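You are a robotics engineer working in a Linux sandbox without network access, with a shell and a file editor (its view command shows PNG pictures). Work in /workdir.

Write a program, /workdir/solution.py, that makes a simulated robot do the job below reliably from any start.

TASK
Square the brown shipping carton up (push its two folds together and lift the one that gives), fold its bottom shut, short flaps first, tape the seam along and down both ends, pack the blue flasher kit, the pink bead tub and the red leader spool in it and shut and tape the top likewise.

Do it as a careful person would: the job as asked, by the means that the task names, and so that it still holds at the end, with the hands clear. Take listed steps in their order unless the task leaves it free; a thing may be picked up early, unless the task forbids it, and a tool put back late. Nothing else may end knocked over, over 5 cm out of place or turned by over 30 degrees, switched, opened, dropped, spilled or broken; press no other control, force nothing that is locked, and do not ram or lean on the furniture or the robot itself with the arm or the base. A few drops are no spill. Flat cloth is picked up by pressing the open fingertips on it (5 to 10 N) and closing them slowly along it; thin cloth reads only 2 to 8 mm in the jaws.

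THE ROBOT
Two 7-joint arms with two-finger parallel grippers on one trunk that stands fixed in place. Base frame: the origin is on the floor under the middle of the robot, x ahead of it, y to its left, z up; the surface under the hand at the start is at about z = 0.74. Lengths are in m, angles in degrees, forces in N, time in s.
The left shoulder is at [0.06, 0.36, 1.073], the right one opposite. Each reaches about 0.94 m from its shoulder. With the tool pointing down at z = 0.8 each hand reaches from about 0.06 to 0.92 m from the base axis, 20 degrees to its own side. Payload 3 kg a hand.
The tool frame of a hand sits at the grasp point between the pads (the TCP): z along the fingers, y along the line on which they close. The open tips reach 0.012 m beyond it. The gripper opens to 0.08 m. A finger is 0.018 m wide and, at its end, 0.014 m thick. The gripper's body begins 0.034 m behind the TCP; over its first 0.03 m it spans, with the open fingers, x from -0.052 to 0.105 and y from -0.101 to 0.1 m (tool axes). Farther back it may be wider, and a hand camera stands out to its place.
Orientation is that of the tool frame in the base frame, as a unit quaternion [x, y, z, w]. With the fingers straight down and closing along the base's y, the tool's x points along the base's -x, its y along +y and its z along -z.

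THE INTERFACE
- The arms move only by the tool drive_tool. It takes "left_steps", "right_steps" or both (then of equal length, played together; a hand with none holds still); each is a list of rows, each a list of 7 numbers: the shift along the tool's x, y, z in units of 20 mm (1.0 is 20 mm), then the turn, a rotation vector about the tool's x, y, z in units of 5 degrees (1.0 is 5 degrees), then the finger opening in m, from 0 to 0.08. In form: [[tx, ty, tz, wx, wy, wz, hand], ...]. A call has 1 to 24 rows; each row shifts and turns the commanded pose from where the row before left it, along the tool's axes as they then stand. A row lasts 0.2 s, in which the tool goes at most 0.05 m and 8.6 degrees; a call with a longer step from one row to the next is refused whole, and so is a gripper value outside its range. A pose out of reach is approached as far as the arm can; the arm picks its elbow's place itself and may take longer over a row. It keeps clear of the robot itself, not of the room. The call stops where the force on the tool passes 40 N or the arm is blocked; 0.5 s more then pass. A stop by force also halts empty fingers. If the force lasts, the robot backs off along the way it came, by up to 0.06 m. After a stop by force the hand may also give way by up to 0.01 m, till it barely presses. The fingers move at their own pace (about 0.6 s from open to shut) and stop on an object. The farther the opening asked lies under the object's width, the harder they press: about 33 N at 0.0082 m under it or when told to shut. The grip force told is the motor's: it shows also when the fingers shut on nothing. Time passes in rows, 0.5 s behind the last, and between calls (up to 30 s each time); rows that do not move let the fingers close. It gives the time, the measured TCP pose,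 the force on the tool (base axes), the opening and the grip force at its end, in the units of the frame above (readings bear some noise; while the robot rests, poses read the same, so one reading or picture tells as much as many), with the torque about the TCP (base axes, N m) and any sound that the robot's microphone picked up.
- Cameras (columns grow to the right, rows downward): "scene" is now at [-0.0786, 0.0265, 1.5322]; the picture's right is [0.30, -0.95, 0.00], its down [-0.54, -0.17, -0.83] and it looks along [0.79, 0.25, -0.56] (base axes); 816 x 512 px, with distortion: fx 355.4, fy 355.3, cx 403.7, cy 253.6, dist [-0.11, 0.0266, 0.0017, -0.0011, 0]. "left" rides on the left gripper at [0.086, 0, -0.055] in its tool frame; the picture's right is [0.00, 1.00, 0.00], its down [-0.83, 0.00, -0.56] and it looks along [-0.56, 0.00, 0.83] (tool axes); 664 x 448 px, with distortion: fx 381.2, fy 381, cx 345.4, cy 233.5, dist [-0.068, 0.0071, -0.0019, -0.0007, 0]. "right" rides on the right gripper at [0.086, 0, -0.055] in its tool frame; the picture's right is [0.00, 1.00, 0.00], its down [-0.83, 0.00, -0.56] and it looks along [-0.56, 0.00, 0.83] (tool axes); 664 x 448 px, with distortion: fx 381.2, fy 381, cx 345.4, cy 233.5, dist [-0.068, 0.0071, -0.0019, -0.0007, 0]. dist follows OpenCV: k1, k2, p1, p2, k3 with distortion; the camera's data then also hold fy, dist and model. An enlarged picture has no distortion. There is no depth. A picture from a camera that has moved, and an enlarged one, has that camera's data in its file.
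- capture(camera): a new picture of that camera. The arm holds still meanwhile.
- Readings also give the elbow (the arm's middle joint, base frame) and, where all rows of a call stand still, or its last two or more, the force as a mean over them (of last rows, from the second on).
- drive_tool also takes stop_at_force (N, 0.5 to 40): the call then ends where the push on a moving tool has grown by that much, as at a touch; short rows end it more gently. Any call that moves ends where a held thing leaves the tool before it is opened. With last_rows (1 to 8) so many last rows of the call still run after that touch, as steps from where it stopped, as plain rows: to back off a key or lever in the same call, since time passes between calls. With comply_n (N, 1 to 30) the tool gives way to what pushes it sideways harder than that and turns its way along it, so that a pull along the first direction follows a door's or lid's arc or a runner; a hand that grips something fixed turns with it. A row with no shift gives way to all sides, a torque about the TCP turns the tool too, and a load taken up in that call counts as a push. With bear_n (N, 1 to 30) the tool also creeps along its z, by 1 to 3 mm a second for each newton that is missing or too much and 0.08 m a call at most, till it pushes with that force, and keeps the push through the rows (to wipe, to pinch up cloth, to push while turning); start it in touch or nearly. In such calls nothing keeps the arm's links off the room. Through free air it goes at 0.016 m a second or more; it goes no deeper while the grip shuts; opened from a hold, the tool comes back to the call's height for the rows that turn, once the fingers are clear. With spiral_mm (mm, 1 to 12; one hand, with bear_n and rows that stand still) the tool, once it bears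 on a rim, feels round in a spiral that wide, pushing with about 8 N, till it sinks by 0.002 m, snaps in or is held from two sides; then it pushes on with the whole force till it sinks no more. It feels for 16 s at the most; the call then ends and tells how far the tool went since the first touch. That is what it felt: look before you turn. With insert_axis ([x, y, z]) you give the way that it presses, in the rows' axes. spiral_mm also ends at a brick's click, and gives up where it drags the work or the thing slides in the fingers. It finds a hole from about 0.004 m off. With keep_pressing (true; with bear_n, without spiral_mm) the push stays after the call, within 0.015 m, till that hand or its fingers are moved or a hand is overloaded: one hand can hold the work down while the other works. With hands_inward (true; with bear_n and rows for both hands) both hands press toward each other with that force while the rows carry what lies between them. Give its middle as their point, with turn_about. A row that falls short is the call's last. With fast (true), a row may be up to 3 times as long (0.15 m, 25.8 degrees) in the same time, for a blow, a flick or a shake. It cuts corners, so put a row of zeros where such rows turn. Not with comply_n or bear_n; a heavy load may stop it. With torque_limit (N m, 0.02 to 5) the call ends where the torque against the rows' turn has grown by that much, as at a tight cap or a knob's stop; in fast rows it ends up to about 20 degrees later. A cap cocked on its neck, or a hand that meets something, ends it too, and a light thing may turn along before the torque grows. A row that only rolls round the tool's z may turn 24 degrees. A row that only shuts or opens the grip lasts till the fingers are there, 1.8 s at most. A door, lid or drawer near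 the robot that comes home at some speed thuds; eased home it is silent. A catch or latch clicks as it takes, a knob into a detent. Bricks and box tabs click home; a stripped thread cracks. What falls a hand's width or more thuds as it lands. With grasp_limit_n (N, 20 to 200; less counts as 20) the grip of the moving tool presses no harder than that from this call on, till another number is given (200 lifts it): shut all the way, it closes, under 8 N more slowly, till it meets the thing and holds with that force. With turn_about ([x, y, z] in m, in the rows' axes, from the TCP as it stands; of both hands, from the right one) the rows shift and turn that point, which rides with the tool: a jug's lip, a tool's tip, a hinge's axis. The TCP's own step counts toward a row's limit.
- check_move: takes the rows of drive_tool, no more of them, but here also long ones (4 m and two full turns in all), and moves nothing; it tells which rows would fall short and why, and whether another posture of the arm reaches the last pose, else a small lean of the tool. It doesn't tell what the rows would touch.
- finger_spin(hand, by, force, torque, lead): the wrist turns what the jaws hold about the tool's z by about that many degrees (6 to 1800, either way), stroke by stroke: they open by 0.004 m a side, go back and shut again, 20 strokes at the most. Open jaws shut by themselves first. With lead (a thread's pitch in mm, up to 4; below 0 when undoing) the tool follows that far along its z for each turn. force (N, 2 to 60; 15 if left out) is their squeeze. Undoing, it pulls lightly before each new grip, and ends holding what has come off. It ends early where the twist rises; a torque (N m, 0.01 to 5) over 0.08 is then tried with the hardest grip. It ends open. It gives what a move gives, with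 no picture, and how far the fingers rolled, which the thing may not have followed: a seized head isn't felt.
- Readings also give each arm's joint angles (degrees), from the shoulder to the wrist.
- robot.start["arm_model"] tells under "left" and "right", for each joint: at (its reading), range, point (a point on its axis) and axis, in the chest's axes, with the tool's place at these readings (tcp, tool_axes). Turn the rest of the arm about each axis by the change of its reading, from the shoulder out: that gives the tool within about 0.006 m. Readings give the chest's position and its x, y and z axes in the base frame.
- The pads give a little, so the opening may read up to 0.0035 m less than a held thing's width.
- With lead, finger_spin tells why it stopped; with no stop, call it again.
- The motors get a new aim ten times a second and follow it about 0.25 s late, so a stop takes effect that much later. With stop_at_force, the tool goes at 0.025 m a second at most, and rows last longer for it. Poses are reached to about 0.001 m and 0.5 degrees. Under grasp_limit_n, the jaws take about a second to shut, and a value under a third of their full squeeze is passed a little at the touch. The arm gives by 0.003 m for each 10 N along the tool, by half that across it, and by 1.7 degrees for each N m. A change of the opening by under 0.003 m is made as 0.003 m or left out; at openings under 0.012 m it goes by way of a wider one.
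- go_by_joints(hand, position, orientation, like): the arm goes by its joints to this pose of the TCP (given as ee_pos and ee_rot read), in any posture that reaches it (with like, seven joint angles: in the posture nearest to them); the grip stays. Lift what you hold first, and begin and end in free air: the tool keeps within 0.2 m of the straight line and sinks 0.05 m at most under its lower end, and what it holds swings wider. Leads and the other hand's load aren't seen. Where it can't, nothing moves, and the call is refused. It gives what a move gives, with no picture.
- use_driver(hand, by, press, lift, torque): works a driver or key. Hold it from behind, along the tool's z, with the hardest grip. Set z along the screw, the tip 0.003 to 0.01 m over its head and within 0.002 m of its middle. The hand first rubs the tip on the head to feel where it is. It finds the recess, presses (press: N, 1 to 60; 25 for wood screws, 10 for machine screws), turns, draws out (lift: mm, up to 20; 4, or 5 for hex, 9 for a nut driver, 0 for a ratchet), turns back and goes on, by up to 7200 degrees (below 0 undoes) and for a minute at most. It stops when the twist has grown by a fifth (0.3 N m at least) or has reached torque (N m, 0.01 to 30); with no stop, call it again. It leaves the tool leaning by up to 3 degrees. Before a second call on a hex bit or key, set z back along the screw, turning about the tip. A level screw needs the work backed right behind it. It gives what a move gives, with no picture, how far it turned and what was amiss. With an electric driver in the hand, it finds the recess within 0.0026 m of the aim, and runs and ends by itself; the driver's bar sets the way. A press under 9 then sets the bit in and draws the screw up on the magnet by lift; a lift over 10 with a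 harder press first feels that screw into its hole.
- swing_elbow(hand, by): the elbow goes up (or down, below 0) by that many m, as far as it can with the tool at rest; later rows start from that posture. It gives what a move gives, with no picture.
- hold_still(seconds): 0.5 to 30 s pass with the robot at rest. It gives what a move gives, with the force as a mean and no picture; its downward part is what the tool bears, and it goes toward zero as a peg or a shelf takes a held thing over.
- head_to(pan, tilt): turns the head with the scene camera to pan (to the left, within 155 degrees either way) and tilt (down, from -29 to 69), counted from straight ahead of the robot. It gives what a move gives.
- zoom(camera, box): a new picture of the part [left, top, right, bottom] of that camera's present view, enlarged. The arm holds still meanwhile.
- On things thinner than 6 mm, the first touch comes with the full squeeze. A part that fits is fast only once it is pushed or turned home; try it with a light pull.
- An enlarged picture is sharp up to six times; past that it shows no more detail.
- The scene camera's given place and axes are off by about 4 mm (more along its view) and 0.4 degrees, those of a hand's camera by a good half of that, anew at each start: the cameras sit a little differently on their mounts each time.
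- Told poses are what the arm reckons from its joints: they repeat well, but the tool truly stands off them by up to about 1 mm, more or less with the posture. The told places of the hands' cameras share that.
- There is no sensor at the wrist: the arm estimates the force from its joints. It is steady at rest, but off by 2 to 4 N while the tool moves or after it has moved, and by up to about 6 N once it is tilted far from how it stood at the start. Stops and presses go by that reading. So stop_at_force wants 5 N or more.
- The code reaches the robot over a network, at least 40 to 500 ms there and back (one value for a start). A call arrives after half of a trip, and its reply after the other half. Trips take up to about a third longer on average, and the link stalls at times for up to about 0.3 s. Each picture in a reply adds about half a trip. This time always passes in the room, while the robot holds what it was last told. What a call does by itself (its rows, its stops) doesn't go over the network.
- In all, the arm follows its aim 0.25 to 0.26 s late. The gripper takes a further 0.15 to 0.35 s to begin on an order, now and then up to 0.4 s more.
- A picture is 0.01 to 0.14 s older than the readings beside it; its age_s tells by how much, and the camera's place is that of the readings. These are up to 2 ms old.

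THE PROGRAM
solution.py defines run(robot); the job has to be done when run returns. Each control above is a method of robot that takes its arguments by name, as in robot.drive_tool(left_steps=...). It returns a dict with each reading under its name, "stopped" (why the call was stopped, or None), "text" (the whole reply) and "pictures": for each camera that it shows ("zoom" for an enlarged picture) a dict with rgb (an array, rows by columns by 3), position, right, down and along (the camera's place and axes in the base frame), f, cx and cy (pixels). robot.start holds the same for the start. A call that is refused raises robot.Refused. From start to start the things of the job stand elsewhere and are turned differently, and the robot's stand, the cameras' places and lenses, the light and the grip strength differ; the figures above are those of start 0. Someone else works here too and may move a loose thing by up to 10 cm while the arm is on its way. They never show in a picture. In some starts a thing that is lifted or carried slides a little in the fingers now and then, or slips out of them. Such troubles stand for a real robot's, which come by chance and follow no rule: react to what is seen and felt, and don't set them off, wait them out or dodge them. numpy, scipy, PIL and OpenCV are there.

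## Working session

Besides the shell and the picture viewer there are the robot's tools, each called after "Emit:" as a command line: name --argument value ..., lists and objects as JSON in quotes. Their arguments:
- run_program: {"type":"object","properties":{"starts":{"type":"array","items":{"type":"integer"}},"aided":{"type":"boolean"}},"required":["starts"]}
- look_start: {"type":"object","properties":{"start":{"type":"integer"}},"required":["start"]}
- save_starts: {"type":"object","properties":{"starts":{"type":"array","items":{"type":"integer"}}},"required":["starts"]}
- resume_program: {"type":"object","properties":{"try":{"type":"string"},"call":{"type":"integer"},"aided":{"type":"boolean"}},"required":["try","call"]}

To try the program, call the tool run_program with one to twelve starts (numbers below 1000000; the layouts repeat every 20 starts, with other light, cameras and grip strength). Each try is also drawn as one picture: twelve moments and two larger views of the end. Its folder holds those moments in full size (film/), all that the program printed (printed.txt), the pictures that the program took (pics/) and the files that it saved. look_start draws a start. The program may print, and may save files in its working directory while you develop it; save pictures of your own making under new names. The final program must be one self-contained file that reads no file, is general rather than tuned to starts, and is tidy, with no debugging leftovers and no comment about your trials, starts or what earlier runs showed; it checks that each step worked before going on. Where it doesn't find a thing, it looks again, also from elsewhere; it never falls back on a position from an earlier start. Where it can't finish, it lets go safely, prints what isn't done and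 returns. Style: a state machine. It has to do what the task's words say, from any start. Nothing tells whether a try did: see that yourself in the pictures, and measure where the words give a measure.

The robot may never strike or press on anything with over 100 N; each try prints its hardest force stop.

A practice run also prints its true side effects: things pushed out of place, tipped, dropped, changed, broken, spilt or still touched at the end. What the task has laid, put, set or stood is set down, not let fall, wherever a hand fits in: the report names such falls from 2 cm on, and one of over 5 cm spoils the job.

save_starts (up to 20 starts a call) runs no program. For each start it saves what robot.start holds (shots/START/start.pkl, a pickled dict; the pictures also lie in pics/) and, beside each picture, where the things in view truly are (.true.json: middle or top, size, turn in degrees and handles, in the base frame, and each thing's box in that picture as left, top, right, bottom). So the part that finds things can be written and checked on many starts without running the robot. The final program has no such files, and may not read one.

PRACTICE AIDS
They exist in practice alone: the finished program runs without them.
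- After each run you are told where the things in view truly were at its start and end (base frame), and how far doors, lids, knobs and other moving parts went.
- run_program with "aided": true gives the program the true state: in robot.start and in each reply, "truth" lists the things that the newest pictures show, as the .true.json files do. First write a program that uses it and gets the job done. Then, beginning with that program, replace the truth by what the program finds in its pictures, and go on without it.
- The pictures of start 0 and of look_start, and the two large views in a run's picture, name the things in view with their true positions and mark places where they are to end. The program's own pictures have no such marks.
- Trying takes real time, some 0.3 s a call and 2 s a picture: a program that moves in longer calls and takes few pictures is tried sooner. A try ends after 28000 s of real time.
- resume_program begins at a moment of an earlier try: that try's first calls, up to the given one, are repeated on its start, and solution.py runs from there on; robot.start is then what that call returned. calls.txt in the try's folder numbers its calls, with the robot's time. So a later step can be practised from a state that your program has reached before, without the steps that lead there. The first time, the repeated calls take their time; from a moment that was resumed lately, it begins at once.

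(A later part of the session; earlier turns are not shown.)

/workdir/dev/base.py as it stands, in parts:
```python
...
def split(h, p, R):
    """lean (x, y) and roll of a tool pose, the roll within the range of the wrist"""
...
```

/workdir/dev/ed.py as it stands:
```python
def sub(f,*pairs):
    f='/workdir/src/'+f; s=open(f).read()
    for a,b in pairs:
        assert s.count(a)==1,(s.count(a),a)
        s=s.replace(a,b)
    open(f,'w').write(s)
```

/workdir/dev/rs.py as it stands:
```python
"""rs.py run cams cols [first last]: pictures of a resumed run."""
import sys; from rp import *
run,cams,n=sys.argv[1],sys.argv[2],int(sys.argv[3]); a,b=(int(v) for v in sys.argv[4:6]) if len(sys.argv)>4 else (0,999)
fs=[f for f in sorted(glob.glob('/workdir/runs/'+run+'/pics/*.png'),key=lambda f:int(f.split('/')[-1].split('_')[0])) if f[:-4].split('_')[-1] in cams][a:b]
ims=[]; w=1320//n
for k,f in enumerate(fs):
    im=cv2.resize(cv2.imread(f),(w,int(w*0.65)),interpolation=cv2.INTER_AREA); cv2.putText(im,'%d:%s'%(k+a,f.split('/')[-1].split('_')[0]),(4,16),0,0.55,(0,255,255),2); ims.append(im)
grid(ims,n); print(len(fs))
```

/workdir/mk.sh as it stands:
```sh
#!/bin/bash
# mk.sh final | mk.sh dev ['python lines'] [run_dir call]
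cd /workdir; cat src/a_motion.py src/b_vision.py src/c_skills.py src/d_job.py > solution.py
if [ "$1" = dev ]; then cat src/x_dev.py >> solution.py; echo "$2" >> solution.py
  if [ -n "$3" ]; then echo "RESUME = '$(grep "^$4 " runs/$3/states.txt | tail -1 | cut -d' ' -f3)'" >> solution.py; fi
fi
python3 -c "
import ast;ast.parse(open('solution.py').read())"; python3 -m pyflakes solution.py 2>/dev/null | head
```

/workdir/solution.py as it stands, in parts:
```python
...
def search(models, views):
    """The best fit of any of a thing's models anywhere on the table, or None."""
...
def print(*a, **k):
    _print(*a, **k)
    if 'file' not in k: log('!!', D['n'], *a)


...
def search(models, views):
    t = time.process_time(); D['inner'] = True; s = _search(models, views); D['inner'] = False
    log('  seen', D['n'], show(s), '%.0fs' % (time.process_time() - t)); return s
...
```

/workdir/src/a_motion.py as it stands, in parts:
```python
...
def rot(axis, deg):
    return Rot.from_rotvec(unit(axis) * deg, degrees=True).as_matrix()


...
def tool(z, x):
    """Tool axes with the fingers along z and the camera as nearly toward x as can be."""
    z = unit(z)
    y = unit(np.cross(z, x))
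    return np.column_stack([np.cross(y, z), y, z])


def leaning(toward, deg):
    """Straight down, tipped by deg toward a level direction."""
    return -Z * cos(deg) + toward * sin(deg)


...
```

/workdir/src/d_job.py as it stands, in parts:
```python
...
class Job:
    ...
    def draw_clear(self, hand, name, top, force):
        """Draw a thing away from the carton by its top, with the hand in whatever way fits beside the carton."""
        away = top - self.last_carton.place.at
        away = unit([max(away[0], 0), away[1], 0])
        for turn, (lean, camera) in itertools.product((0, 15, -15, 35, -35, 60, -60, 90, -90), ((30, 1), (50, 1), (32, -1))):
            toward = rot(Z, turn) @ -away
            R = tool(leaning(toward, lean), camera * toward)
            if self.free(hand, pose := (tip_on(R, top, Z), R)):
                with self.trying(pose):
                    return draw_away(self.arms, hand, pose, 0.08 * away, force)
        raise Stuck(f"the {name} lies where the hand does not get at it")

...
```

```bash
cd /workdir; sed -E 's/C\[[^]]*\] y-?[0-9]+ t[0-9]+( [a-z]+=-?[0-9]+)*//; s/gun\[.*//; s/\/filmed:[0-9]+//; s/kit\[[^]]*\] y-?[0-9]+ t[0-9]+//' runs/093_start21/log.txt | cut -c1-220; cd dev; python3 mkstate.py 080_start23 428 fold_short top 6; cd ..; ./mk.sh dev 'film("fold_short_flaps"); STOP_AT=("turn_for_tape","top")' 080_start23 428
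```

```text
  bench [ 0.29  -0.795  0.093]
  true   tub[0.411, -0.041, 0.757] y-24 t0 spool[0.405, 0.175, 0.756] y-90 t0 
-- pack top call 3 t 612
  seen 8 top [ 429 -188   92   90  -51  -50    2    1] 0.96 2s
  seen 8 upright [414 -45  17] 0.87 0s
  film 13 pack:1512/draw_clear:1282/draw_away:761   tub[0.411, -0.041, 0.757] y-24 t0 spool[0.405, 0.175, 0.756] y-90 t0 
  film 15 pack:1512/draw_clear:1282/draw_away:762/descend:744   tub[0.411, -0.041, 0.757] y-24 t0 spool[0.405, 0.175, 0.756] y-90 t0
  film 17 pack:1512/draw_clear:1282/draw_away:763/press:738   tub[0.411, -0.041, 0.757] y-24 t0 spool[0.405, 0.175, 0.756] y-90 t0
  film 19 pack:1512/draw_clear:1282/draw_away:763/press:738   tub[0.411, -0.041, 0.757] y-24 t0 spool[0.405, 0.175, 0.756] y-90 t0
  film 21 pack:1512/draw_clear:1282/draw_away:763/press:738   tub[0.411, -0.041, 0.757] y-24 t0 spool[0.405, 0.175, 0.756] y-90 t0
  film 23 pack:1512/draw_clear:1282/draw_away:763/press:738   tub[0.411, -0.041, 0.757] y-24 t0 spool[0.405, 0.175, 0.756] y-90 t0
  film 25 pack:1512/draw_clear:1282/draw_away:763/press:738   tub[0.411, -0.041, 0.757] y-24 t0 spool[0.405, 0.175, 0.756] y-90 t0
  film 27 pack:1512/draw_clear:1282/draw_away:764   tub[0.409, -0.035, 0.757] y-24 t0 spool[0.405, 0.175, 0.756] y-90 t0
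  film 29 pack:1512/draw_clear:1282/draw_away:765   tub[0.409, -0.035, 0.757] y-24 t0 spool[0.405, 0.175, 0.756] y-90 t0
-- pack top call 29 t 644
  seen 34 top [ 429 -188   92   90  -51  -50    2    0] 0.95 2s
  seen 34 upright [413 -38  -3] 0.88 0s
  film 39 pack:1512/draw_clear:1282/draw_away:761   tub[0.409, -0.035, 0.757] y-24 t0 spool[0.405, 0.175, 0.756] y-90 t0 
  film 41 pack:1512/draw_clear:1282/draw_away:762/descend:744   tub[0.409, -0.035, 0.757] y-24 t0 spool[0.405, 0.175, 0.756] y-90 t0
  film 43 pack:1512/draw_clear:1282/draw_away:763/press:738   tub[0.409, -0.035, 0.757] y-24 t0 spool[0.405, 0.175, 0.756] y-90 t0
  film 45 pack:1512/draw_clear:1282/draw_away:763/press:738   tub[0.409, -0.035, 0.757] y-24 t0 spool[0.405, 0.175, 0.756] y-90 t0
  film 47 pack:1512/draw_clear:1282/draw_away:763/press:738   tub[0.409, -0.035, 0.757] y-24 t0 spool[0.405, 0.175, 0.756] y-90 t0
  film 49 pack:1512/draw_clear:1282/draw_away:763/press:738   tub[0.409, -0.035, 0.757] y-24 t0 spool[0.405, 0.175, 0.756] y-90 t0
  film 51 pack:1512/draw_clear:1282/draw_away:763/press:738   tub[0.409, -0.035, 0.757] y-24 t0 spool[0.405, 0.175, 0.756] y-90 t0
  film 53 pack:1512/draw_clear:1282/draw_away:764   tub[0.409, -0.029, 0.757] y-23 t0 spool[0.405, 0.175, 0.756] y-90 t0
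  film 55 pack:1512/draw_clear:1282/draw_away:765   tub[0.409, -0.029, 0.757] y-23 t0 spool[0.405, 0.175, 0.756] y-90 t0
-- pack top call 55 t 678
  seen 60 top [ 429 -188   92   90  -51  -50    2    1] 0.96 2s
  seen 60 upright [413 -33  12] 0.86 0s
  film 65 pack:1512/draw_clear:1282/draw_away:761   tub[0.409, -0.029, 0.757] y-23 t0 spool[0.405, 0.175, 0.756] y-90 t0 
  film 67 pack:1512/draw_clear:1282/draw_away:762/descend:744   tub[0.409, -0.029, 0.757] y-23 t0 spool[0.405, 0.175, 0.756] y-90 t0
  film 69 pack:1512/draw_clear:1282/draw_away:763/press:738   tub[0.409, -0.029, 0.757] y-23 t0 spool[0.405, 0.175, 0.756] y-90 t0
  film 71 pack:1512/draw_clear:1282/draw_away:763/press:738   tub[0.409, -0.029, 0.757] y-23 t0 spool[0.405, 0.175, 0.756] y-90 t0
  film 73 pack:1512/draw_clear:1282/draw_away:763/press:738   tub[0.409, -0.029, 0.757] y-23 t0 spool[0.405, 0.175, 0.756] y-90 t0
  film 75 pack:1512/draw_clear:1282/draw_away:763/press:738   tub[0.409, -0.029, 0.757] y-23 t0 spool[0.405, 0.175, 0.756] y-90 t0
  film 77 pack:1512/draw_clear:1282/draw_away:764   tub[0.409, -0.029, 0.757] y-23 t0 spool[0.405, 0.175, 0.756] y-90 t0
  film 79 pack:1512/draw_clear:1282/draw_away:765   tub[0.409, -0.029, 0.757] y-23 t0 spool[0.405, 0.175, 0.756] y-90 t0
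-- pack top call 79 t 711
  seen 84 top [ 429 -188   92   90  -51  -50    2    0] 0.96 2s
  seen 84 upright [413 -33  -3] 0.84 0s
  film 89 pack:1512/draw_clear:1282/draw_away:761   tub[0.409, -0.029, 0.757] y-23 t0 spool[0.405, 0.175, 0.756] y-90 t0 
  film 91 pack:1512/draw_clear:1282/draw_away:762/descend:744   tub[0.409, -0.029, 0.757] y-23 t0 spool[0.405, 0.175, 0.756] y-90 t0
  film 93 pack:1512/draw_clear:1282/draw_away:763/press:738   tub[0.409, -0.029, 0.757] y-23 t0 spool[0.405, 0.175, 0.756] y-90 t0
  film 95 pack:1512/draw_clear:1282/draw_away:763/press:738   tub[0.409, -0.029, 0.757] y-23 t0 spool[0.405, 0.175, 0.756] y-90 t0
  film 97 pack:1512/draw_clear:1282/draw_away:763/press:738   tub[0.409, -0.029, 0.757] y-23 t0 spool[0.405, 0.175, 0.756] y-90 t0
  film 99 pack:1512/draw_clear:1282/draw_away:763/press:738   tub[0.409, -0.029, 0.757] y-23 t0 spool[0.405, 0.175, 0.756] y-90 t0
  film 101 pack:1512/draw_clear:1282/draw_away:763/press:738   tub[0.409, -0.029, 0.757] y-23 t0 spool[0.405, 0.175, 0.756] y-90 t0
  film 103 pack:1512/draw_clear:1282/draw_away:764   tub[0.409, -0.028, 0.757] y-23 t0 spool[0.405, 0.175, 0.756] y-90 t0
  film 105 pack:1512/draw_clear:1282/draw_away:765   tub[0.409, -0.028, 0.757] y-23 t0 spool[0.405, 0.175, 0.756] y-90 t0
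-- pack top call 105 t 744
  seen 110 top [ 429 -188   92   90  -51  -50    2    1] 0.96 2s
  seen 110 upright [413 -32  10] 0.84 0s
  film 115 pack:1512/draw_clear:1282/draw_away:761   tub[0.409, -0.028, 0.757] y-23 t0 spool[0.405, 0.175, 0.756] y-90 t0 
  film 117 pack:1512/draw_clear:1282/draw_away:762/descend:744   tub[0.409, -0.028, 0.757] y-23 t0 spool[0.405, 0.175, 0.756] y-90 t0
  film 119 pack:1512/draw_clear:1282/draw_away:763/press:738   tub[0.409, -0.028, 0.757] y-23 t0 spool[0.405, 0.175, 0.756] y-90 t0
  film 121 pack:1512/draw_clear:1282/draw_away:763/press:738   tub[0.409, -0.028, 0.757] y-23 t0 spool[0.405, 0.175, 0.756] y-90 t0
  film 123 pack:1512/draw_clear:1282/draw_away:763/press:738   tub[0.409, -0.028, 0.757] y-23 t0 spool[0.405, 0.175, 0.756] y-90 t0
  film 125 pack:1512/draw_clear:1282/draw_away:763/press:738   tub[0.409, -0.028, 0.757] y-23 t0 spool[0.405, 0.175, 0.756] y-90 t0
  film 127 pack:1512/draw_clear:1282/draw_away:763/press:738   tub[0.409, -0.028, 0.757] y-23 t0 spool[0.405, 0.175, 0.756] y-90 t0
  film 129 pack:1512/draw_clear:1282/draw_away:764   tub[0.409, -0.02, 0.757] y-23 t0 spool[0.405, 0.175, 0.756] y-90 t0
  film 131 pack:1512/draw_clear:1282/draw_away:765   tub[0.409, -0.02, 0.757] y-23 t0 spool[0.405, 0.175, 0.756] y-90 t0
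-- pack top call 131 t 778
  seen 136 top [ 429 -188   92   90  -51  -50    2    0] 0.95 2s
  seen 136 upright [412 -24  -7] 0.87 0s
  film 141 pack:1512/draw_clear:1282/draw_away:761   tub[0.409, -0.02, 0.757] y-23 t0 spool[0.405, 0.175, 0.756] y-90 t0 
  film 143 pack:1512/draw_clear:1282/draw_away:762/descend:744   tub[0.409, -0.02, 0.757] y-23 t0 spool[0.405, 0.175, 0.756] y-90 t0
  film 145 pack:1512/draw_clear:1282/draw_away:763/press:738   tub[0.409, -0.02, 0.757] y-23 t0 spool[0.405, 0.175, 0.756] y-90 t0
  film 147 pack:1512/draw_clear:1282/draw_away:763/press:738   tub[0.409, -0.02, 0.757] y-23 t0 spool[0.405, 0.175, 0.756] y-90 t0
  film 149 pack:1512/draw_clear:1282/draw_away:763/press:738   tub[0.409, -0.02, 0.757] y-23 t0 spool[0.405, 0.175, 0.756] y-90 t0
  film 151 pack:1512/draw_clear:1282/draw_away:763/press:738   tub[0.409, -0.02, 0.757] y-23 t0 spool[0.405, 0.175, 0.756] y-90 t0
  film 153 pack:1512/draw_clear:1282/draw_away:763/press:738   tub[0.409, -0.02, 0.757] y-23 t0 spool[0.405, 0.175, 0.756] y-90 t0
  film 155 pack:1512/draw_clear:1282/draw_away:764   tub[0.408, -0.016, 0.757] y-22 t0 spool[0.405, 0.175, 0.756] y-90 t0
  film 157 pack:1512/draw_clear:1282/draw_away:765   tub[0.408, -0.016, 0.757] y-22 t0 spool[0.405, 0.175, 0.756] y-90 t0
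-- pack top call 157 t 812
  seen 162 top [ 429 -188   92   90  -51  -50    2    1] 0.95 2s
  seen 162 upright [411 -19  -7] 0.82 0s
  film 167 pack:1512/draw_clear:1282/draw_away:761   tub[0.408, -0.016, 0.757] y-22 t0 spool[0.405, 0.175, 0.756] y-90 t0 
  film 169 pack:1512/draw_clear:1282/draw_away:762/descend:744   tub[0.408, -0.016, 0.757] y-22 t0 spool[0.405, 0.175, 0.756] y-90 t0
  film 171 pack:1512/draw_clear:1282/draw_away:763/press:738   tub[0.408, -0.016, 0.757] y-22 t0 spool[0.405, 0.175, 0.756] y-90 t0
  film 173 pack:1512/draw_clear:1282/draw_away:763/press:738   tub[0.408, -0.016, 0.757] y-22 t0 spool[0.405, 0.175, 0.756] y-90 t0
  film 175 pack:1512/draw_clear:1282/draw_away:763/press:738   tub[0.408, -0.016, 0.757] y-22 t0 spool[0.405, 0.175, 0.756] y-90 t0
  film 177 pack:1512/draw_clear:1282/draw_away:763/press:738   tub[0.408, -0.016, 0.757] y-22 t0 spool[0.405, 0.175, 0.756] y-90 t0
  film 179 pack:1512/draw_clear:1282/draw_away:763/press:738   tub[0.408, -0.016, 0.757] y-22 t0 spool[0.405, 0.175, 0.756] y-90 t0
  film 181 pack:1512/draw_clear:1282/draw_away:764   tub[0.408, -0.016, 0.757] y-22 t0 spool[0.405, 0.175, 0.756] y-90 t0
  film 183 pack:1512/draw_clear:1282/draw_away:765   tub[0.408, -0.016, 0.757] y-22 t0 spool[0.405, 0.175, 0.756] y-90 t0
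-- pack top call 183 t 845
  seen 188 top [ 429 -188   92   90  -51  -50    2    1] 0.95 1s
  seen 188 upright [412 -19   5] 0.82 0s
  film 193 pack:1512/draw_clear:1282/draw_away:761   tub[0.408, -0.016, 0.757] y-22 t0 spool[0.405, 0.175, 0.756] y-90 t0 
  film 195 pack:1512/draw_clear:1282/draw_away:762/descend:744   tub[0.408, -0.016, 0.757] y-22 t0 spool[0.405, 0.175, 0.756] y-90 t0
  film 197 pack:1512/draw_clear:1282/draw_away:763/press:738   tub[0.408, -0.016, 0.757] y-22 t0 spool[0.405, 0.175, 0.756] y-90 t0
  film 199 pack:1512/draw_clear:1282/draw_away:763/press:738   tub[0.408, -0.016, 0.757] y-22 t0 spool[0.405, 0.175, 0.756] y-90 t0
  film 201 pack:1512/draw_clear:1282/draw_away:763/press:738   tub[0.408, -0.016, 0.757] y-22 t0 spool[0.405, 0.175, 0.756] y-90 t0
  film 203 pack:1512/draw_clear:1282/draw_away:763/press:738   tub[0.408, -0.016, 0.757] y-22 t0 spool[0.405, 0.175, 0.756] y-90 t0
  film 205 pack:1512/draw_clear:1282/draw_away:763/press:738   tub[0.408, -0.016, 0.757] y-22 t0 spool[0.405, 0.175, 0.756] y-90 t0
  film 207 pack:1512/draw_clear:1282/draw_away:764   tub[0.407, -0.008, 0.757] y-22 t0 spool[0.405, 0.175, 0.756] y-90 t0
  film 209 pack:1512/draw_clear:1282/draw_away:765   tub[0.407, -0.008, 0.757] y-22 t0 spool[0.405, 0.175, 0.756] y-90 t0
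-- pack top call 209 t 880
  seen 214 top [ 429 -188   92   90  -51  -50    2    0] 0.96 2s
  seen 214 upright [410 -11   6] 0.87 0s
  film 219 pack:1512/draw_clear:1282/draw_away:761   tub[0.407, -0.008, 0.757] y-22 t0 spool[0.405, 0.175, 0.756] y-90 t0 
  film 221 pack:1512/draw_clear:1282/draw_away:762/descend:744   tub[0.407, -0.008, 0.757] y-22 t0 spool[0.405, 0.175, 0.756] y-90 t0
  film 223 pack:1512/draw_clear:1282/draw_away:763/press:738   tub[0.407, -0.008, 0.757] y-22 t0 spool[0.405, 0.175, 0.756] y-90 t0
  film 225 pack:1512/draw_clear:1282/draw_away:763/press:738   tub[0.407, -0.008, 0.757] y-22 t0 spool[0.405, 0.175, 0.756] y-90 t0
  film 227 pack:1512/draw_clear:1282/draw_away:763/press:738   tub[0.407, -0.008, 0.757] y-22 t0 spool[0.405, 0.175, 0.756] y-90 t0
  film 229 pack:1512/draw_clear:1282/draw_away:763/press:738   tub[0.407, -0.008, 0.757] y-22 t0 spool[0.405, 0.175, 0.756] y-90 t0
  film 231 pack:1512/draw_clear:1282/draw_away:763/press:738   tub[0.407, -0.008, 0.757] y-22 t0 spool[0.405, 0.175, 0.756] y-90 t0
  film 233 pack:1512/draw_clear:1282/draw_away:763/press:738   tub[0.407, -0.008, 0.757] y-22 t0 spool[0.405, 0.175, 0.756] y-90 t0
  film 235 pack:1512/draw_clear:1282/draw_away:764   tub[0.406, 0.0, 0.757] y-21 t0 spool[0.405, 0.175, 0.756] y-90 t0
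  film 237 pack:1512/draw_clear:1282/draw_away:765   tub[0.406, 0.0, 0.757] y-21 t0 spool[0.405, 0.175, 0.756] y-90 t0
!! 237 Giving up: pack keeps failing
  true   tub[0.406, 0.0, 0.757] y-21 t0 spool[0.405, 0.175, 0.756] y-90 t0 
-- return_gun top call 240 t 917
!! 240 Giving up: the carton stands too near the tape gun's place
!! 242 Not done: pack the pink bead tub; pack the red leader spool; fold the top shut; tape the top; put the tape gun back
  true   tub[0.406, 0.0, 0.757] y-21 t0 spool[0.405, 0.175, 0.756] y-90 t0 
```

Emit:
resume_program --try "080_start23" --call 428 --aided true

```text
start 23: the program ran to its end; ended at 1072 s after 66 calls; force stops 7, the hardest at 116 N; side effects: red leader spool was let fall 4 cm into its place; picture: runs/094_start23/film.png
truly, at the start (base frame, m): brown shipping carton middle [0.589, 0.0, 0.742], turned -96.0 degrees; blue flasher kit middle [0.747, 0.252, 0.755], turned 48.0 degrees; brown shipping carton inside top [0.545, 0.005, 0.818], turned -96.0 degrees; pink bead tub middle [0.622, 0.22, 0.757], turned -107.0 degrees; red leader spool middle [0.539, 0.186, 0.756], turned -90.0 degrees; brown shipping carton back bottom flap middle [0.486, -0.14, 0.751], turned to 0.0 degrees (shut 90.0, open 0.0); brown shipping carton right bottom flap middle [0.486, -0.175, 0.744], turned to -0.0 degrees (shut 90.0, open 0.0); brown shipping carton back wall middle [0.574, -0.149, 0.751], turned to 178.0 degrees (shut 90.0, open 0.0); brown shipping carton back top flap middle [0.663, -0.158, 0.751], turned to 0.0 degrees (shut 90.0, open 0.0); brown shipping carton front bottom flap middle [0.501, 0.009, 0.742], turned to 0.0 degrees (shut 90.0, open 0.0); brown shipping carton left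 bottom flap middle [0.508, 0.044, 0.748], turned to 0.0 degrees (shut 90.0, open 0.0); brown shipping carton left wall middle [0.593, 0.035, 0.748], turned to 2.0 degrees (shut 90.0, open 0.0); red tape gun middle [0.593, -0.379, 0.769], turned 5.0 degrees; brown shipping carton front top flap middle [0.678, -0.009, 0.742], turned to 0.0 degrees (shut 90.0, open 0.0); brown shipping carton left top flap middle [0.677, 0.027, 0.748], turned to 0.0 degrees (shut 90.0, open 0.0)
truly, at the end (base frame, m): brown shipping carton middle [0.626, -0.102, 0.792], turned -89.0 degrees; pink bead tub middle [0.52, -0.035, 0.764], turned -98.0 degrees; red leader spool middle [0.585, -0.152, 0.775], turned -6.0 degrees; brown shipping carton left top flap middle [0.548, -0.029, 0.841], turned to 87.0 degrees (shut 90.0, open 0.0); brown shipping carton right top flap middle [0.55, -0.176, 0.841], turned to 86.9 degrees (shut 90.0, open 0.0); brown shipping carton back top flap middle [0.502, -0.103, 0.867], turned to 50.4 degrees (shut 90.0, open 0.0); brown shipping carton left wall middle [0.548, 0.009, 0.792], turned to 90.0 degrees (shut 90.0, open 0.0); brown shipping carton front top flap middle [0.597, -0.102, 0.868], turned to 49.6 degrees (shut 90.0, open 0.0); brown shipping carton right wall middle [0.55, -0.215, 0.792], turned to 90.0 degrees (shut 90.0, open 0.0); red tape gun middle [0.539, -0.606, 0.769], turned -20.0 degrees
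truly, parts that move: brown shipping carton back bottom flap turns from 90 (shut) to 0 (open) degrees: 0 at the start, 0 to 90.3 on the way, 90 at the end; brown shipping carton right bottom flap turns from 90 (shut) to 0 (open) degrees: -0 at the start, -0 to 109 on the way, 89.7 at the end; brown shipping carton back wall turns from 90 (shut) to 0 (open) degrees: 178 at the start, 45 to 178 on the way, 90 at the end; brown shipping carton back top flap turns from 90 (shut) to 0 (open) degrees: 0 at the start, -86.7 to 88.1 on the way, 50.4 at the end; brown shipping carton front bottom flap turns from 90 (shut) to 0 (open) degrees: 0 at the start, 0 to 90.3 on the way, 90 at the end; brown shipping carton left bottom flap turns from 90 (shut) to 0 (open) degrees: 0 at the start, 0 to 110.5 on the way, 89.7 at the end; brown shipping carton left wall turns from 90 (shut) to 0 (open) degrees: 2 at the start, 2 to 135 on the way, 90 at the end; brown shipping carton front top flap turns from 90 (shut) to 0 (open) degrees: 0 at the start, -87.2 to 87 on the way, 49.6 at the end
Not done: tape the top; put the tape gun back
```

```bash
cd /workdir; sed -E 's/gun\[.*//; s/\/filmed:[0-9]+//; s/(kit|tub)\[[^]]*\] y-?[0-9]+ t[0-9]+//g' runs/094_start23/log.txt | cut -c1-220
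```

```text
  bench [ 0.395 -0.74   0.155]
  true  C[0.621, -0.102, 0.792] y-87 t90 btf=-49 ftf=-49 ltf=58 lw=90 rtf=-10  spool[0.578, -0.154, 0.775] y2 t90 
-- fold_short top call 3 t 930
  seen 6 top [ 546 -107   93   90  -49  -48   72  -10] 0.97 2s
  film 8 fold_short:1409/fold_short_flaps:907  C[0.621, -0.102, 0.792] y-87 t90 bbf=90 btf=-49 fbf=90 ftf=-49 lbf=90 ltf=58 lw=90 rbf=90 rtf=-10  spool[0.578, -0.154, 0.775] y2 t90 
  film 10 fold_short:1409/fold_short_flaps:908  C[0.621, -0.102, 0.792] y-87 t90 bbf=90 btf=-49 fbf=90 ftf=-49 lbf=90 ltf=58 lw=90 rbf=90 rtf=-10  spool[0.578, -0.154, 0.775] y2 t90
  film 12 fold_short:1409/fold_short_flaps:909  C[0.621, -0.098, 0.792] y-87 t90 bbf=90 btf=-49 fbf=90 ftf=-49 lbf=90 ltf=58 lw=90 rbf=90 rtf=52  spool[0.582, -0.15, 0.775] y-3 t89
  film 14 fold_short:1409/fold_short_flaps:911  C[0.621, -0.098, 0.792] y-87 t90 bbf=90 btf=-49 fbf=90 ftf=-49 lbf=90 ltf=58 lw=90 rbf=90 rtf=53  spool[0.582, -0.149, 0.775] y-3 t89
  film 16 fold_short:1409/fold_short_flaps:912  C[0.621, -0.098, 0.792] y-87 t90 bbf=90 btf=-49 fbf=90 ftf=-49 lbf=90 ltf=109 lw=90 rbf=90 rtf=110  spool[0.582, -0.15, 0.775] y-3 t89
  film 19 fold_short:1409/fold_short_flaps:914  C[0.622, -0.099, 0.792] y-87 t90 bbf=90 btf=-49 fbf=90 ftf=-49 lbf=90 ltf=62 lw=90 rbf=90 rtf=65  spool[0.583, -0.15, 0.775] y-4 t89
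  film 21 fold_short:1409/fold_short_flaps:915  C[0.622, -0.099, 0.792] y-87 t90 bbf=90 btf=-49 fbf=90 ftf=-49 lbf=90 ltf=62 lw=90 rbf=90 rtf=65  spool[0.583, -0.15, 0.775] y-4 t89
  seen 27 top [ 546 -104   93   90  -49  -48   72   60] 0.97 2s
  true  C[0.622, -0.099, 0.792] y-87 t90 bbf=90 btf=-49 fbf=90 ftf=-49 lbf=90 ltf=62 lw=90 rbf=90 rtf=65  spool[0.583, -0.15, 0.775] y-4 t89 
-- fold_long top call 27 t 972
  seen 27 top [ 546 -104   93   90  -49  -48   72   60] 0.97 2s
  true  C[0.621, -0.099, 0.792] y-88 t90 bbf=90 btf=-16 fbf=90 ftf=-20 lbf=90 ltf=62 lw=90 rbf=90 rtf=65  spool[0.581, -0.15, 0.775] y-4 t89
-- fold_long top call 32 t 990
  seen 38 top [ 546 -103   92   90  -16  -20   72   72] 0.97 2s
  true  C[0.626, -0.102, 0.792] y-89 t90 bbf=90 btf=50 fbf=90 ftf=50 lbf=90 ltf=87 lw=90 rbf=90 rtf=87  spool[0.585, -0.152, 0.775] y-6 t89 
-- fold_long top call 60 t 1061
  seen 66 top [ 550 -105   91   90   51   50   83   87] 0.98 2s
  true  C[0.626, -0.102, 0.792] y-89 t90 bbf=90 btf=50 fbf=90 ftf=50 lbf=90 ltf=87 lw=90 rbf=90 rtf=87  spool[0.585, -0.152, 0.775] y-6 t89 
-- turn_for_tape top call 66 t 1070
!! 66 Not done: tape the top; put the tape gun back
  true 
```

```bash
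cd /workdir; grep -c "stop" runs/094_start23/log.txt; ./mk.sh dev '
def run(robot):
    a = Arms(Proxy(robot)); a.opening["left"] = 0.08
    def where_is(n):
        a.call("capture", camera="scene"); return np.array(D["truth"][n]["centre"])
    for n, h in (("blue flasher kit", 0.03), ("red leader spool", 0.032)):
        for lean, camera, force in ((0, -1, 7), (15, -1, 7), (32, -1, 7), (32, -1, 14), (30, 1, 7)):
            a.go(left=(spot(0.5, 0.45) + 0.3 * Z, DOWN)); c = where_is(n)
            R = tool(leaning(-Y, lean), -camera * Y)
            try: draw_away(a, "left", (tip_on(R, spot(*c[:2]) + h * Z, Z), R), 0.03 * Y, force)
            except Trouble as t: log(t)
            a.rise(["left"]); a.go(left=(spot(0.5, 0.45) + 0.3 * Z, DOWN)); log(n, lean, camera, force, where_is(n) - c, D["truth"][n]["tilt"])
'
```

```text
0
```

Emit:
resume_program --try "080_start21" --call 233 --aided true

```text
start 21: the program ran to its end; ended at 714 s after 124 calls; force stops 1, the hardest at 40 N; side effects: none; picture: runs/095_start21/film.png
truly, at the start (base frame, m): brown shipping carton middle [0.445, -0.05, 0.742], turned -98.0 degrees; blue flasher kit middle [0.636, 0.156, 0.755], turned -96.0 degrees; brown shipping carton inside top [0.401, -0.044, 0.818], turned -98.0 degrees; pink bead tub middle [0.511, 0.186, 0.757], turned -106.0 degrees; red leader spool middle [0.403, 0.175, 0.756], turned -90.0 degrees; brown shipping carton back top flap middle [0.512, -0.211, 0.751], turned to 0.0 degrees (shut 90.0, open 0.0); carton leaflet middle [0.861, -0.101, 0.873], turned -100.0 degrees; red tape gun middle [0.54, -0.391, 0.769], turned 10.0 degrees; brown shipping carton front top flap middle [0.533, -0.063, 0.742], turned to 0.0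 degrees (shut 90.0, open 0.0); brown shipping carton left top flap middle [0.534, -0.027, 0.748], turned to 0.0 degrees (shut 90.0, open 0.0); brown shipping carton back wall middle [0.424, -0.199, 0.751], turned to 178.0 degrees (shut 90.0, open 0.0); brown shipping carton left wall middle [0.45, -0.015, 0.748], turned to 2.0 degrees (shut 90.0, open 0.0); brown shipping carton back bottom flap middle [0.336, -0.186, 0.751], turned to 0.0 degrees (shut 90.0, open 0.0); brown shipping carton front bottom flap middle [0.357, -0.038, 0.742], turned to 0.0 degrees (shut 90.0, open 0.0); brown shipping carton left bottom flap middle [0.366, -0.003, 0.748], turned to 0.0 degrees (shut 90.0, open 0.0)
truly, at the end (base frame, m): brown shipping carton middle [0.501, -0.181, 0.792], turned -88.0 degrees; blue flasher kit middle [0.636, 0.303, 0.755], turned -95.0 degrees; brown shipping carton inside top [0.424, -0.185, 0.748], turned -88.0 degrees; pink bead tub middle [0.511, 0.186, 0.757], turned -106.0 degrees; red leader spool middle [0.404, 0.264, 0.756], turned -90.0 degrees; brown shipping carton right top flap middle [0.429, -0.296, 0.877], turned to 0.0 degrees (shut 90.0, open 0.0); brown shipping carton right wall middle [0.429, -0.296, 0.792], turned to 90.0 degrees (shut 90.0, open 0.0); red tape gun middle [0.432, -0.634, 0.769], turned -20.0 degrees; brown shipping carton front top flap middle [0.53, -0.18, 0.867], turned to -50.5 degrees (shut 90.0, open 0.0); brown shipping carton back top flap middle [0.318, -0.189, 0.867], turned to -50.9 degrees (shut 90.0, open 0.0)
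truly, parts that move: brown shipping carton back top flap turns from 90 (shut) to 0 (open) degrees: 0 at the start, -50.9 to 0 on the way, -50.9 at the end; brown shipping carton front top flap turns from 90 (shut) to 0 (open) degrees: 0 at the start, -50.5 to 0 on the way, -50.5 at the end; brown shipping carton left top flap turns from 90 (shut) to 0 (open) degrees: 0 at the start, 0 to 0.1 on the way, 0.1 at the end; brown shipping carton back wall turns from 90 (shut) to 0 (open) degrees: 178 at the start, 90 to 178 on the way, 90 at the end; brown shipping carton left wall turns from 90 (shut) to 0 (open) degrees: 2 at the start, 2 to 90 on the way, 90 at the end; brown shipping carton back bottom flap turns from 90 (shut) to 0 (open) degrees: 0 at the start, 0 to 90.2 on the way, 90.2 at the end; brown shipping carton front bottom flap turns from 90 (shut) to 0 (open) degrees: 0 at the start, 0 to 90.2 on the way, 90.2 at the end; brown shipping carton left bottom flap turns from 90 (shut) to 0 (open) degrees: 0 at the start, 0 to 89.9 on the way, 89.9 at the end
```

```bash
cd /workdir; cut -c1-200 runs/095_start21/log.txt
```

```text
blue flasher kit 0 -1 7 [0.    0.029 0.   ] 0
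blue flasher kit 15 -1 7 [0.   0.03 0.  ] 0
blue flasher kit 32 -1 7 [-0.001  0.029  0.   ] 0
blue flasher kit 32 -1 14 [0.001 0.03  0.   ] 0
blue flasher kit 30 1 7 [0.    0.029 0.   ] 0
red leader spool 0 -1 7 [0.   0.03 0.  ] 0
!! 93 rise:267 SAID the left forearm leant on something, up to 17 N
  stop 93 rise:267 stopped in row 5 (left hand): the arm was blocked; the commanded pose is now the measured one [] [0. 0. 0.] [-1.  0. -2.] [0.403 0.238 1.046] [ 0.45  -0.477  1.15 ]
red leader spool 15 -1 7 [0.    0.029 0.   ] 0
!! 98 draw_away:761 SAID the left forearm leant on something, up to 15 N
  stop 98 draw_away:761 stopped in row 14 (left hand): the arm was blocked (forearm on something outside); the commanded pose is now t [] [ 1. -0.  0.] [-1. -1. -2.] [0.411 0.257 1.038] [ 0.45  -0.477
stopped in row 14 (left hand): the arm was blocked (forearm on something outside); the commanded pose is now the measured one
!! 99 rise:267 SAID the left forearm leant on something, up to 29 N
  stop 99 rise:267 stopped in row 1 (left hand): the arm was blocked; the commanded pose is now the measured one [] [ 0. -0.  0.] [-1.  1. -2.] [0.41  0.256 1.045] [ 0.45  -0.477  1.15 ]
red leader spool 32 -1 7 [0. 0. 0.] 0
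!! 111 rise:267 SAID the left forearm leant on something, up to 10 N
red leader spool 32 -1 14 [0.   0.03 0.  ] 0
  stop 121 draw_away:763/press:738 stopped in row 1 (left hand): the force on the tool passed its limit at 40 N (the readings are from after the  [] [ 1. -1.  0.] [-2. -0. -1.] [0.403 0.27  0.787] [ 0
stopped in row 1 (left hand): the force on the tool passed its limit at 40 N (the readings are from after the stop); the commanded pose is now the measured one
red leader spool 30 1 7 [0.001 0.    0.   ] 0
```

View /workdir/runs/095_start21/film.png

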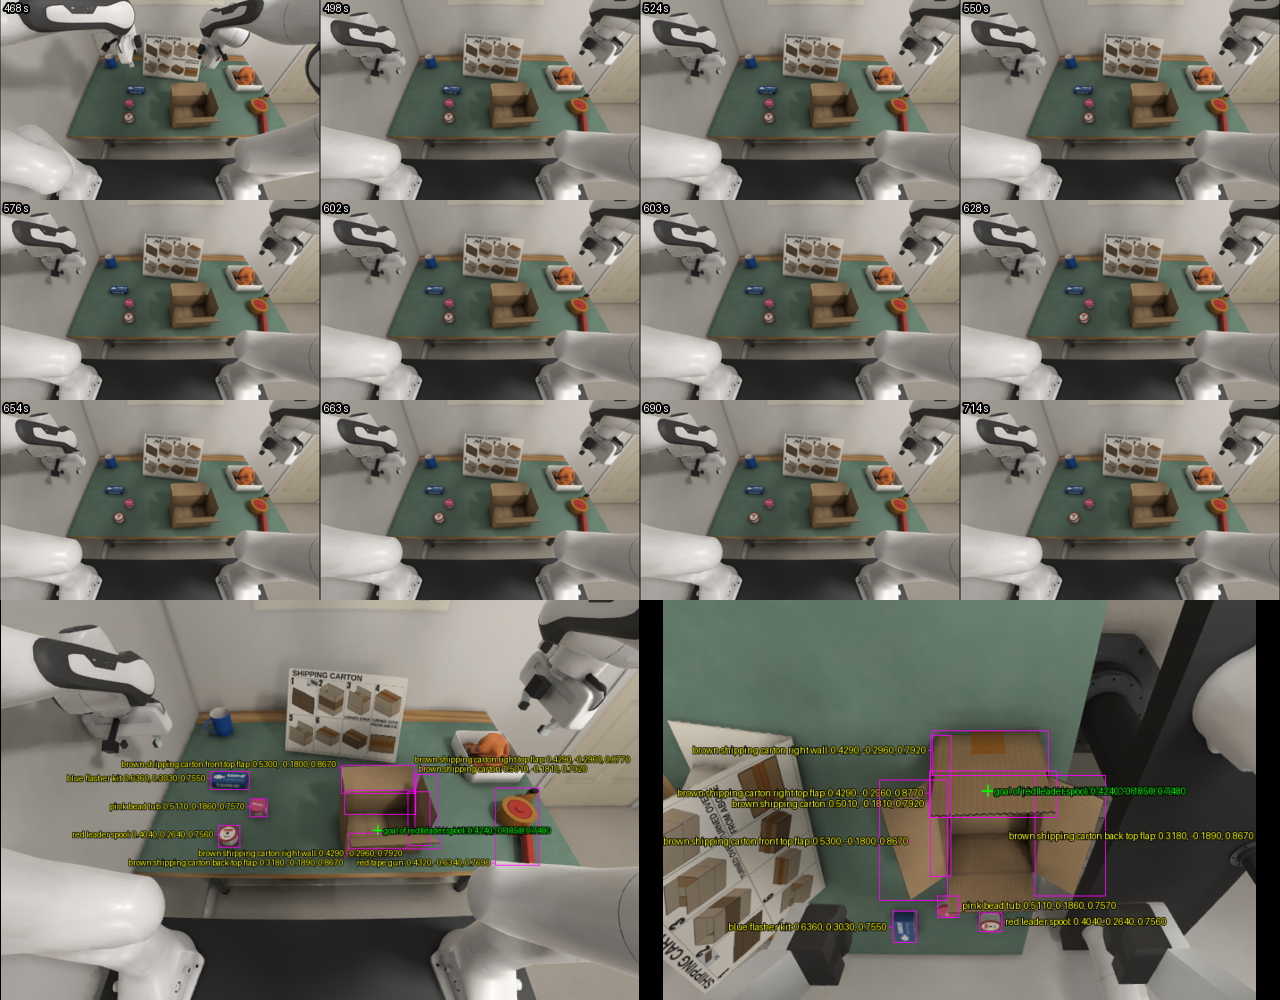

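```bash
cd /workdir; ls runs/095_start21 runs/095_start21/pics | head -50 | tr '\n' ' '; cd dev; python3 rs.py 095_start21 scene 4 8 24
```

```text
runs/095_start21: calls.txt film film.png log.txt pics printed.txt solution.py states.txt  runs/095_start21/pics: 278_scene.json 278_scene.png 290_scene.json 290_scene.png 292_scene.json 292_scene.png 304_scene.json 304_scene.png 306_scene.json 306_scene.png 317_scene.json 317_scene.png 319_scene.json 319_scene.png 330_scene.json 330_scene.png 332_scene.json 332_scene.png 344_scene.json 344_scene.png 346_scene.json 346_scene.png 357_scene.json 357_scene.png 359_scene.json 359_scene.png 370_scene.json 370_scene.png 372_scene.json 372_scene.png 376_scene.json 376_scene.png 378_scene.json 378_scene.png 388_scene.json 388_scene.png 390_scene.json 390_scene.png 399_scene.json 12
```

View /tmp/a.png

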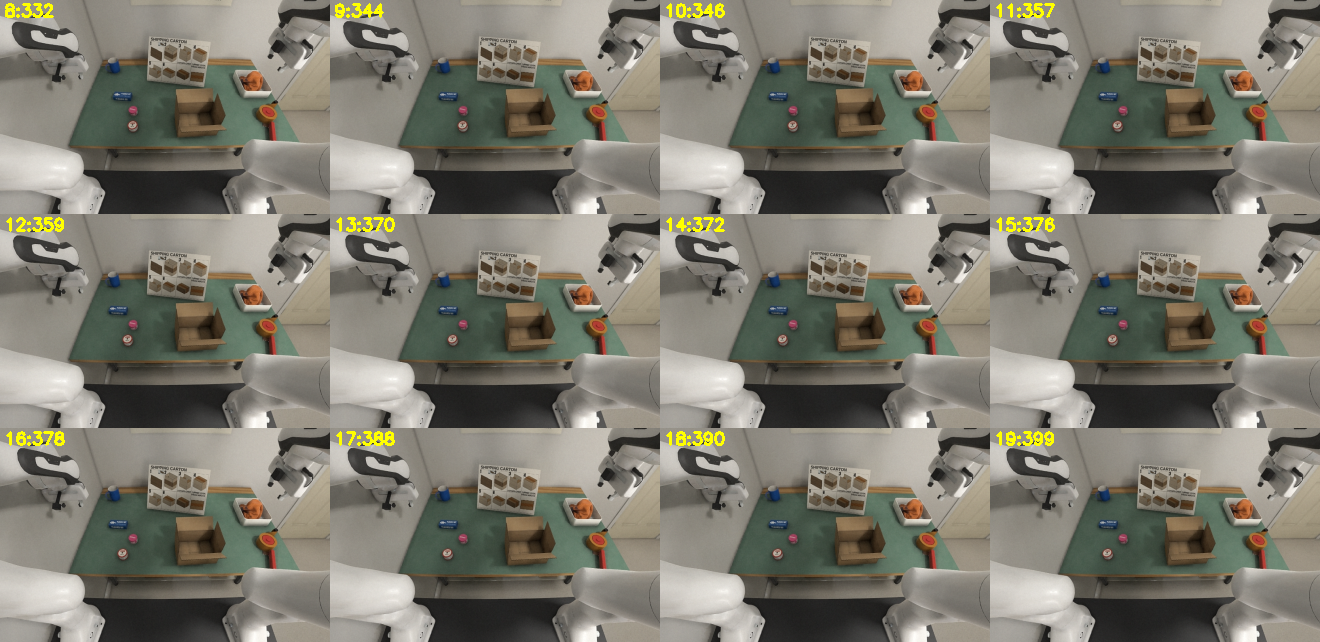

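```bash
cd /workdir/dev; python3 - <<'E'
from ed import sub
sub('d_job.py',('''        for turn, (lean, camera) in itertools.product((0, 15, -15, 35, -35, 60, -60, 90, -90), ((30, 1), (50, 1), (32, -1))):
            toward = rot(Z, turn) @ -away
            R = tool(leaning(toward, lean), camera * toward)
''','''        for turn, camera in itertools.product((0, 15, -15, 35, -35, 60, -60, 90, -90), (1, -1)):
            toward = rot(Z, turn) @ -away
            R = tool(leaning(toward, 32), camera * toward)
'''))
E
cd ..; ./mk.sh dev 'STOP_AT=("fold_short","top")' 092_start21 75
```

```text
(no output)
```

Emit:
resume_program --try "092_start21" --call 308 --aided true

```text
start 21: the program ran to its end; ended at 730 s after 67 calls; force stops 0; side effects: none; picture: runs/096_start21/film.png
truly, at the start (base frame, m): brown shipping carton middle [0.445, -0.05, 0.742], turned -98.0 degrees; blue flasher kit middle [0.636, 0.156, 0.755], turned -96.0 degrees; brown shipping carton inside top [0.401, -0.044, 0.818], turned -98.0 degrees; pink bead tub middle [0.511, 0.186, 0.757], turned -106.0 degrees; red leader spool middle [0.403, 0.175, 0.756], turned -90.0 degrees; brown shipping carton back top flap middle [0.512, -0.211, 0.751], turned to 0.0 degrees (shut 90.0, open 0.0); carton leaflet middle [0.861, -0.101, 0.873], turned -100.0 degrees; red tape gun middle [0.54, -0.391, 0.769], turned 10.0 degrees; brown shipping carton front top flap middle [0.533, -0.063, 0.742], turned to 0.0 degrees (shut 90.0, open 0.0); brown shipping carton left top flap middle [0.534, -0.027, 0.748], turned to 0.0 degrees (shut 90.0, open 0.0); brown shipping carton back wall middle [0.424, -0.199, 0.751], turned to 178.0 degrees (shut 90.0, open 0.0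); brown shipping carton left wall middle [0.45, -0.015, 0.748], turned to 2.0 degrees (shut 90.0, open 0.0); brown shipping carton back bottom flap middle [0.336, -0.186, 0.751], turned to 0.0 degrees (shut 90.0, open 0.0); brown shipping carton front bottom flap middle [0.357, -0.038, 0.742], turned to 0.0 degrees (shut 90.0, open 0.0); brown shipping carton left bottom flap middle [0.366, -0.003, 0.748], turned to 0.0 degrees (shut 90.0, open 0.0)
truly, at the end (base frame, m): brown shipping carton middle [0.502, -0.185, 0.792], turned -87.0 degrees; blue flasher kit middle [0.423, -0.187, 0.759], turned 3.0 degrees; pink bead tub middle [0.395, -0.19, 0.791], turned -21.0 degrees; red leader spool middle [0.458, -0.183, 0.79], turned 97.0 degrees; brown shipping carton front top flap middle [0.532, -0.183, 0.867], turned to -50.4 degrees (shut 90.0, open 0.0); brown shipping carton left top flap middle [0.42, -0.077, 0.877], turned to 0.9 degrees (shut 90.0, open 0.0); brown shipping carton right top flap middle [0.431, -0.3, 0.877], turned to 0.0 degrees (shut 90.0, open 0.0); brown shipping carton back top flap middle [0.319, -0.193, 0.867], turned to -50.7 degrees (shut 90.0, open 0.0); brown shipping carton back wall middle [0.349, -0.191, 0.792], turned to 90.0 degrees (shut 90.0, open 0.0); brown shipping carton left wall middle [0.42, -0.076, 0.792], turned to 90.0 degrees (shut 90.0, open 0.0); brown shipping carton right wall middle [0.431, -0.3, 0.792], turned to 90.0 degrees (shut 90.0, open 0.0); brown shipping carton front bottom flap middle [0.464, -0.186, 0.742], turned to 90.2 degrees (shut 90.0, open 0.0); brown shipping carton left bottom flap middle [0.422, -0.114, 0.746], turned to 89.8 degrees (shut 90.0, open 0.0); brown shipping carton right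 bottom flap middle [0.429, -0.262, 0.746], turned to 89.8 degrees (shut 90.0, open 0.0); brown shipping carton back bottom flap middle [0.387, -0.19, 0.742], turned to 90.2 degrees (shut 90.0, open 0.0); red tape gun middle [0.432, -0.634, 0.769], turned -20.0 degrees
truly, parts that move: brown shipping carton back top flap turns from 90 (shut) to 0 (open) degrees: 0 at the start, -50.7 to 0 on the way, -50.7 at the end; brown shipping carton front top flap turns from 90 (shut) to 0 (open) degrees: 0 at the start, -50.4 to 0 on the way, -50.4 at the end; brown shipping carton left top flap turns from 90 (shut) to 0 (open) degrees: 0 at the start, 0 to 0.9 on the way, 0.9 at the end; brown shipping carton back wall turns from 90 (shut) to 0 (open) degrees: 178 at the start, 90 to 178 on the way, 90 at the end; brown shipping carton left wall turns from 90 (shut) to 0 (open) degrees: 2 at the start, 2 to 90 on the way, 90 at the end; brown shipping carton back bottom flap turns from 90 (shut) to 0 (open) degrees: 0 at the start, 0 to 90.2 on the way, 90.2 at the end; brown shipping carton front bottom flap turns from 90 (shut) to 0 (open) degrees: 0 at the start, 0 to 90.2 on the way, 90.2 at the end; brown shipping carton left bottom flap turns from 90 (shut) to 0 (open) degrees: 0 at the start, 0 to 89.9 on the way, 89.8 at the end
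Not done: fold the top shut; tape the top; put the tape gun back
```

```bash
cd /workdir; sed -E 's/C\[[^]]*\] y-?[0-9]+ t[0-9]+( [a-z]+=-?[0-9]+)*//; s/gun\[.*//; s/\/filmed:[0-9]+//; s/kit\[[^]]*\] y-?[0-9]+ t[0-9]+//' runs/096_start21/log.txt | cut -c1-200 | head -50
```

```text
  bench [ 0.29  -0.795  0.093]
  true   tub[0.411, -0.041, 0.757] y-24 t0 spool[0.405, 0.175, 0.756] y-90 t0 
-- pack top call 3 t 612
  seen 8 top [ 429 -188   92   90  -51  -50    2    1] 0.95 2s
  seen 8 upright [414 -45  17] 0.87 0s
  true   tub[0.41, 0.038, 0.757] y-24 t0 spool[0.405, 0.175, 0.756] y-90 t0 
-- pack top call 20 t 643
  seen 25 top [ 429 -188   92   90  -51  -50    2    1] 0.95 1s
  seen 25 upright [414  35 -16] 0.89 0s
  close 31 upright [414  38 -16] 0.90   tub[0.41, 0.038, 0.757] y-24 t0 spool[0.405, 0.175, 0.756] y-90 t0 
  stop 39 pack:1520/lower_item:1157 stopped in row 9 (left hand): the force on the tool changed by as much as was asked; the commanded pose now li [] [-0.  0.  3.] [-3.  1. -1.] [ 0.405 -0.19   0.801]
  inside 43 ('upright', array([ 0.398, -0.19 ,  0.777]), 'u -0.001 w -0.030')   tub[0.395, -0.19, 0.791] y-21 t0 spool[0.405, 0.175, 0.756] y-90 t0 
  true   tub[0.395, -0.19, 0.791] y-21 t0 spool[0.405, 0.175, 0.756] y-90 t0 
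-- pack top call 43 t 683
  seen 48 top [ 429 -188   92   90  -51  -50    2    1] 0.95 2s
  seen 48 upright [407 173  11] 0.84 1s
  close 54 upright [408 175  18] 0.90   tub[0.395, -0.19, 0.791] y-21 t0 spool[0.405, 0.175, 0.756] y-90 t0 
  stop 63 pack:1520/lower_item:1157 stopped in row 9 (left hand): the force on the tool changed by as much as was asked; the commanded pose now li [] [1. 1. 2.] [-2. -1. -1.] [ 0.452 -0.186  0.801] [ 
  inside 67 ('upright', array([ 0.459, -0.185,  0.777]), 'u 0.001 w 0.030')   tub[0.395, -0.19, 0.791] y-21 t0 spool[0.458, -0.183, 0.79] y97 t0 
  true   tub[0.395, -0.19, 0.791] y-21 t0 spool[0.458, -0.183, 0.79] y97 t0 
-- pack top call 67 t 730
-- fold_short top call 67 t 730
!! 67 Not done: fold the top shut; tape the top; put the tape gun back
  true 
```

```bash
cd /workdir; ./mk.sh final; python3 - <<'E'
import ast,re,collections
src=open('solution.py').read(); t=ast.parse(src)
names=[]
for n in ast.walk(t):
    if isinstance(n,(ast.FunctionDef,ast.ClassDef)): names.append(n.name)
    if isinstance(n,(ast.Import,ast.ImportFrom)): names+= [a.asname or a.name for a in n.names]
for n in t.body:
    if isinstance(n,ast.Assign): names+=[x.id for x in ast.walk(n.targets[0]) if isinstance(x,ast.Name)]
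print('used once:',[n for n in set(names) if len(re.findall(r'\b'+n+r'\b',src))<2])
print(len(src.split('\n')),'lines; longest',max(map(len,src.split('\n'))))
print([l for l in src.split('\n') if re.search(r'open\(|pickle|truth|start \d|run \d|TODO|debug',l)])
E
python3 -c "import solution; print('imports')"; cp solution.py dev/final_097.py
```

```text
used once: ['__call__']
1559 lines; longest 152
[]
imports
```

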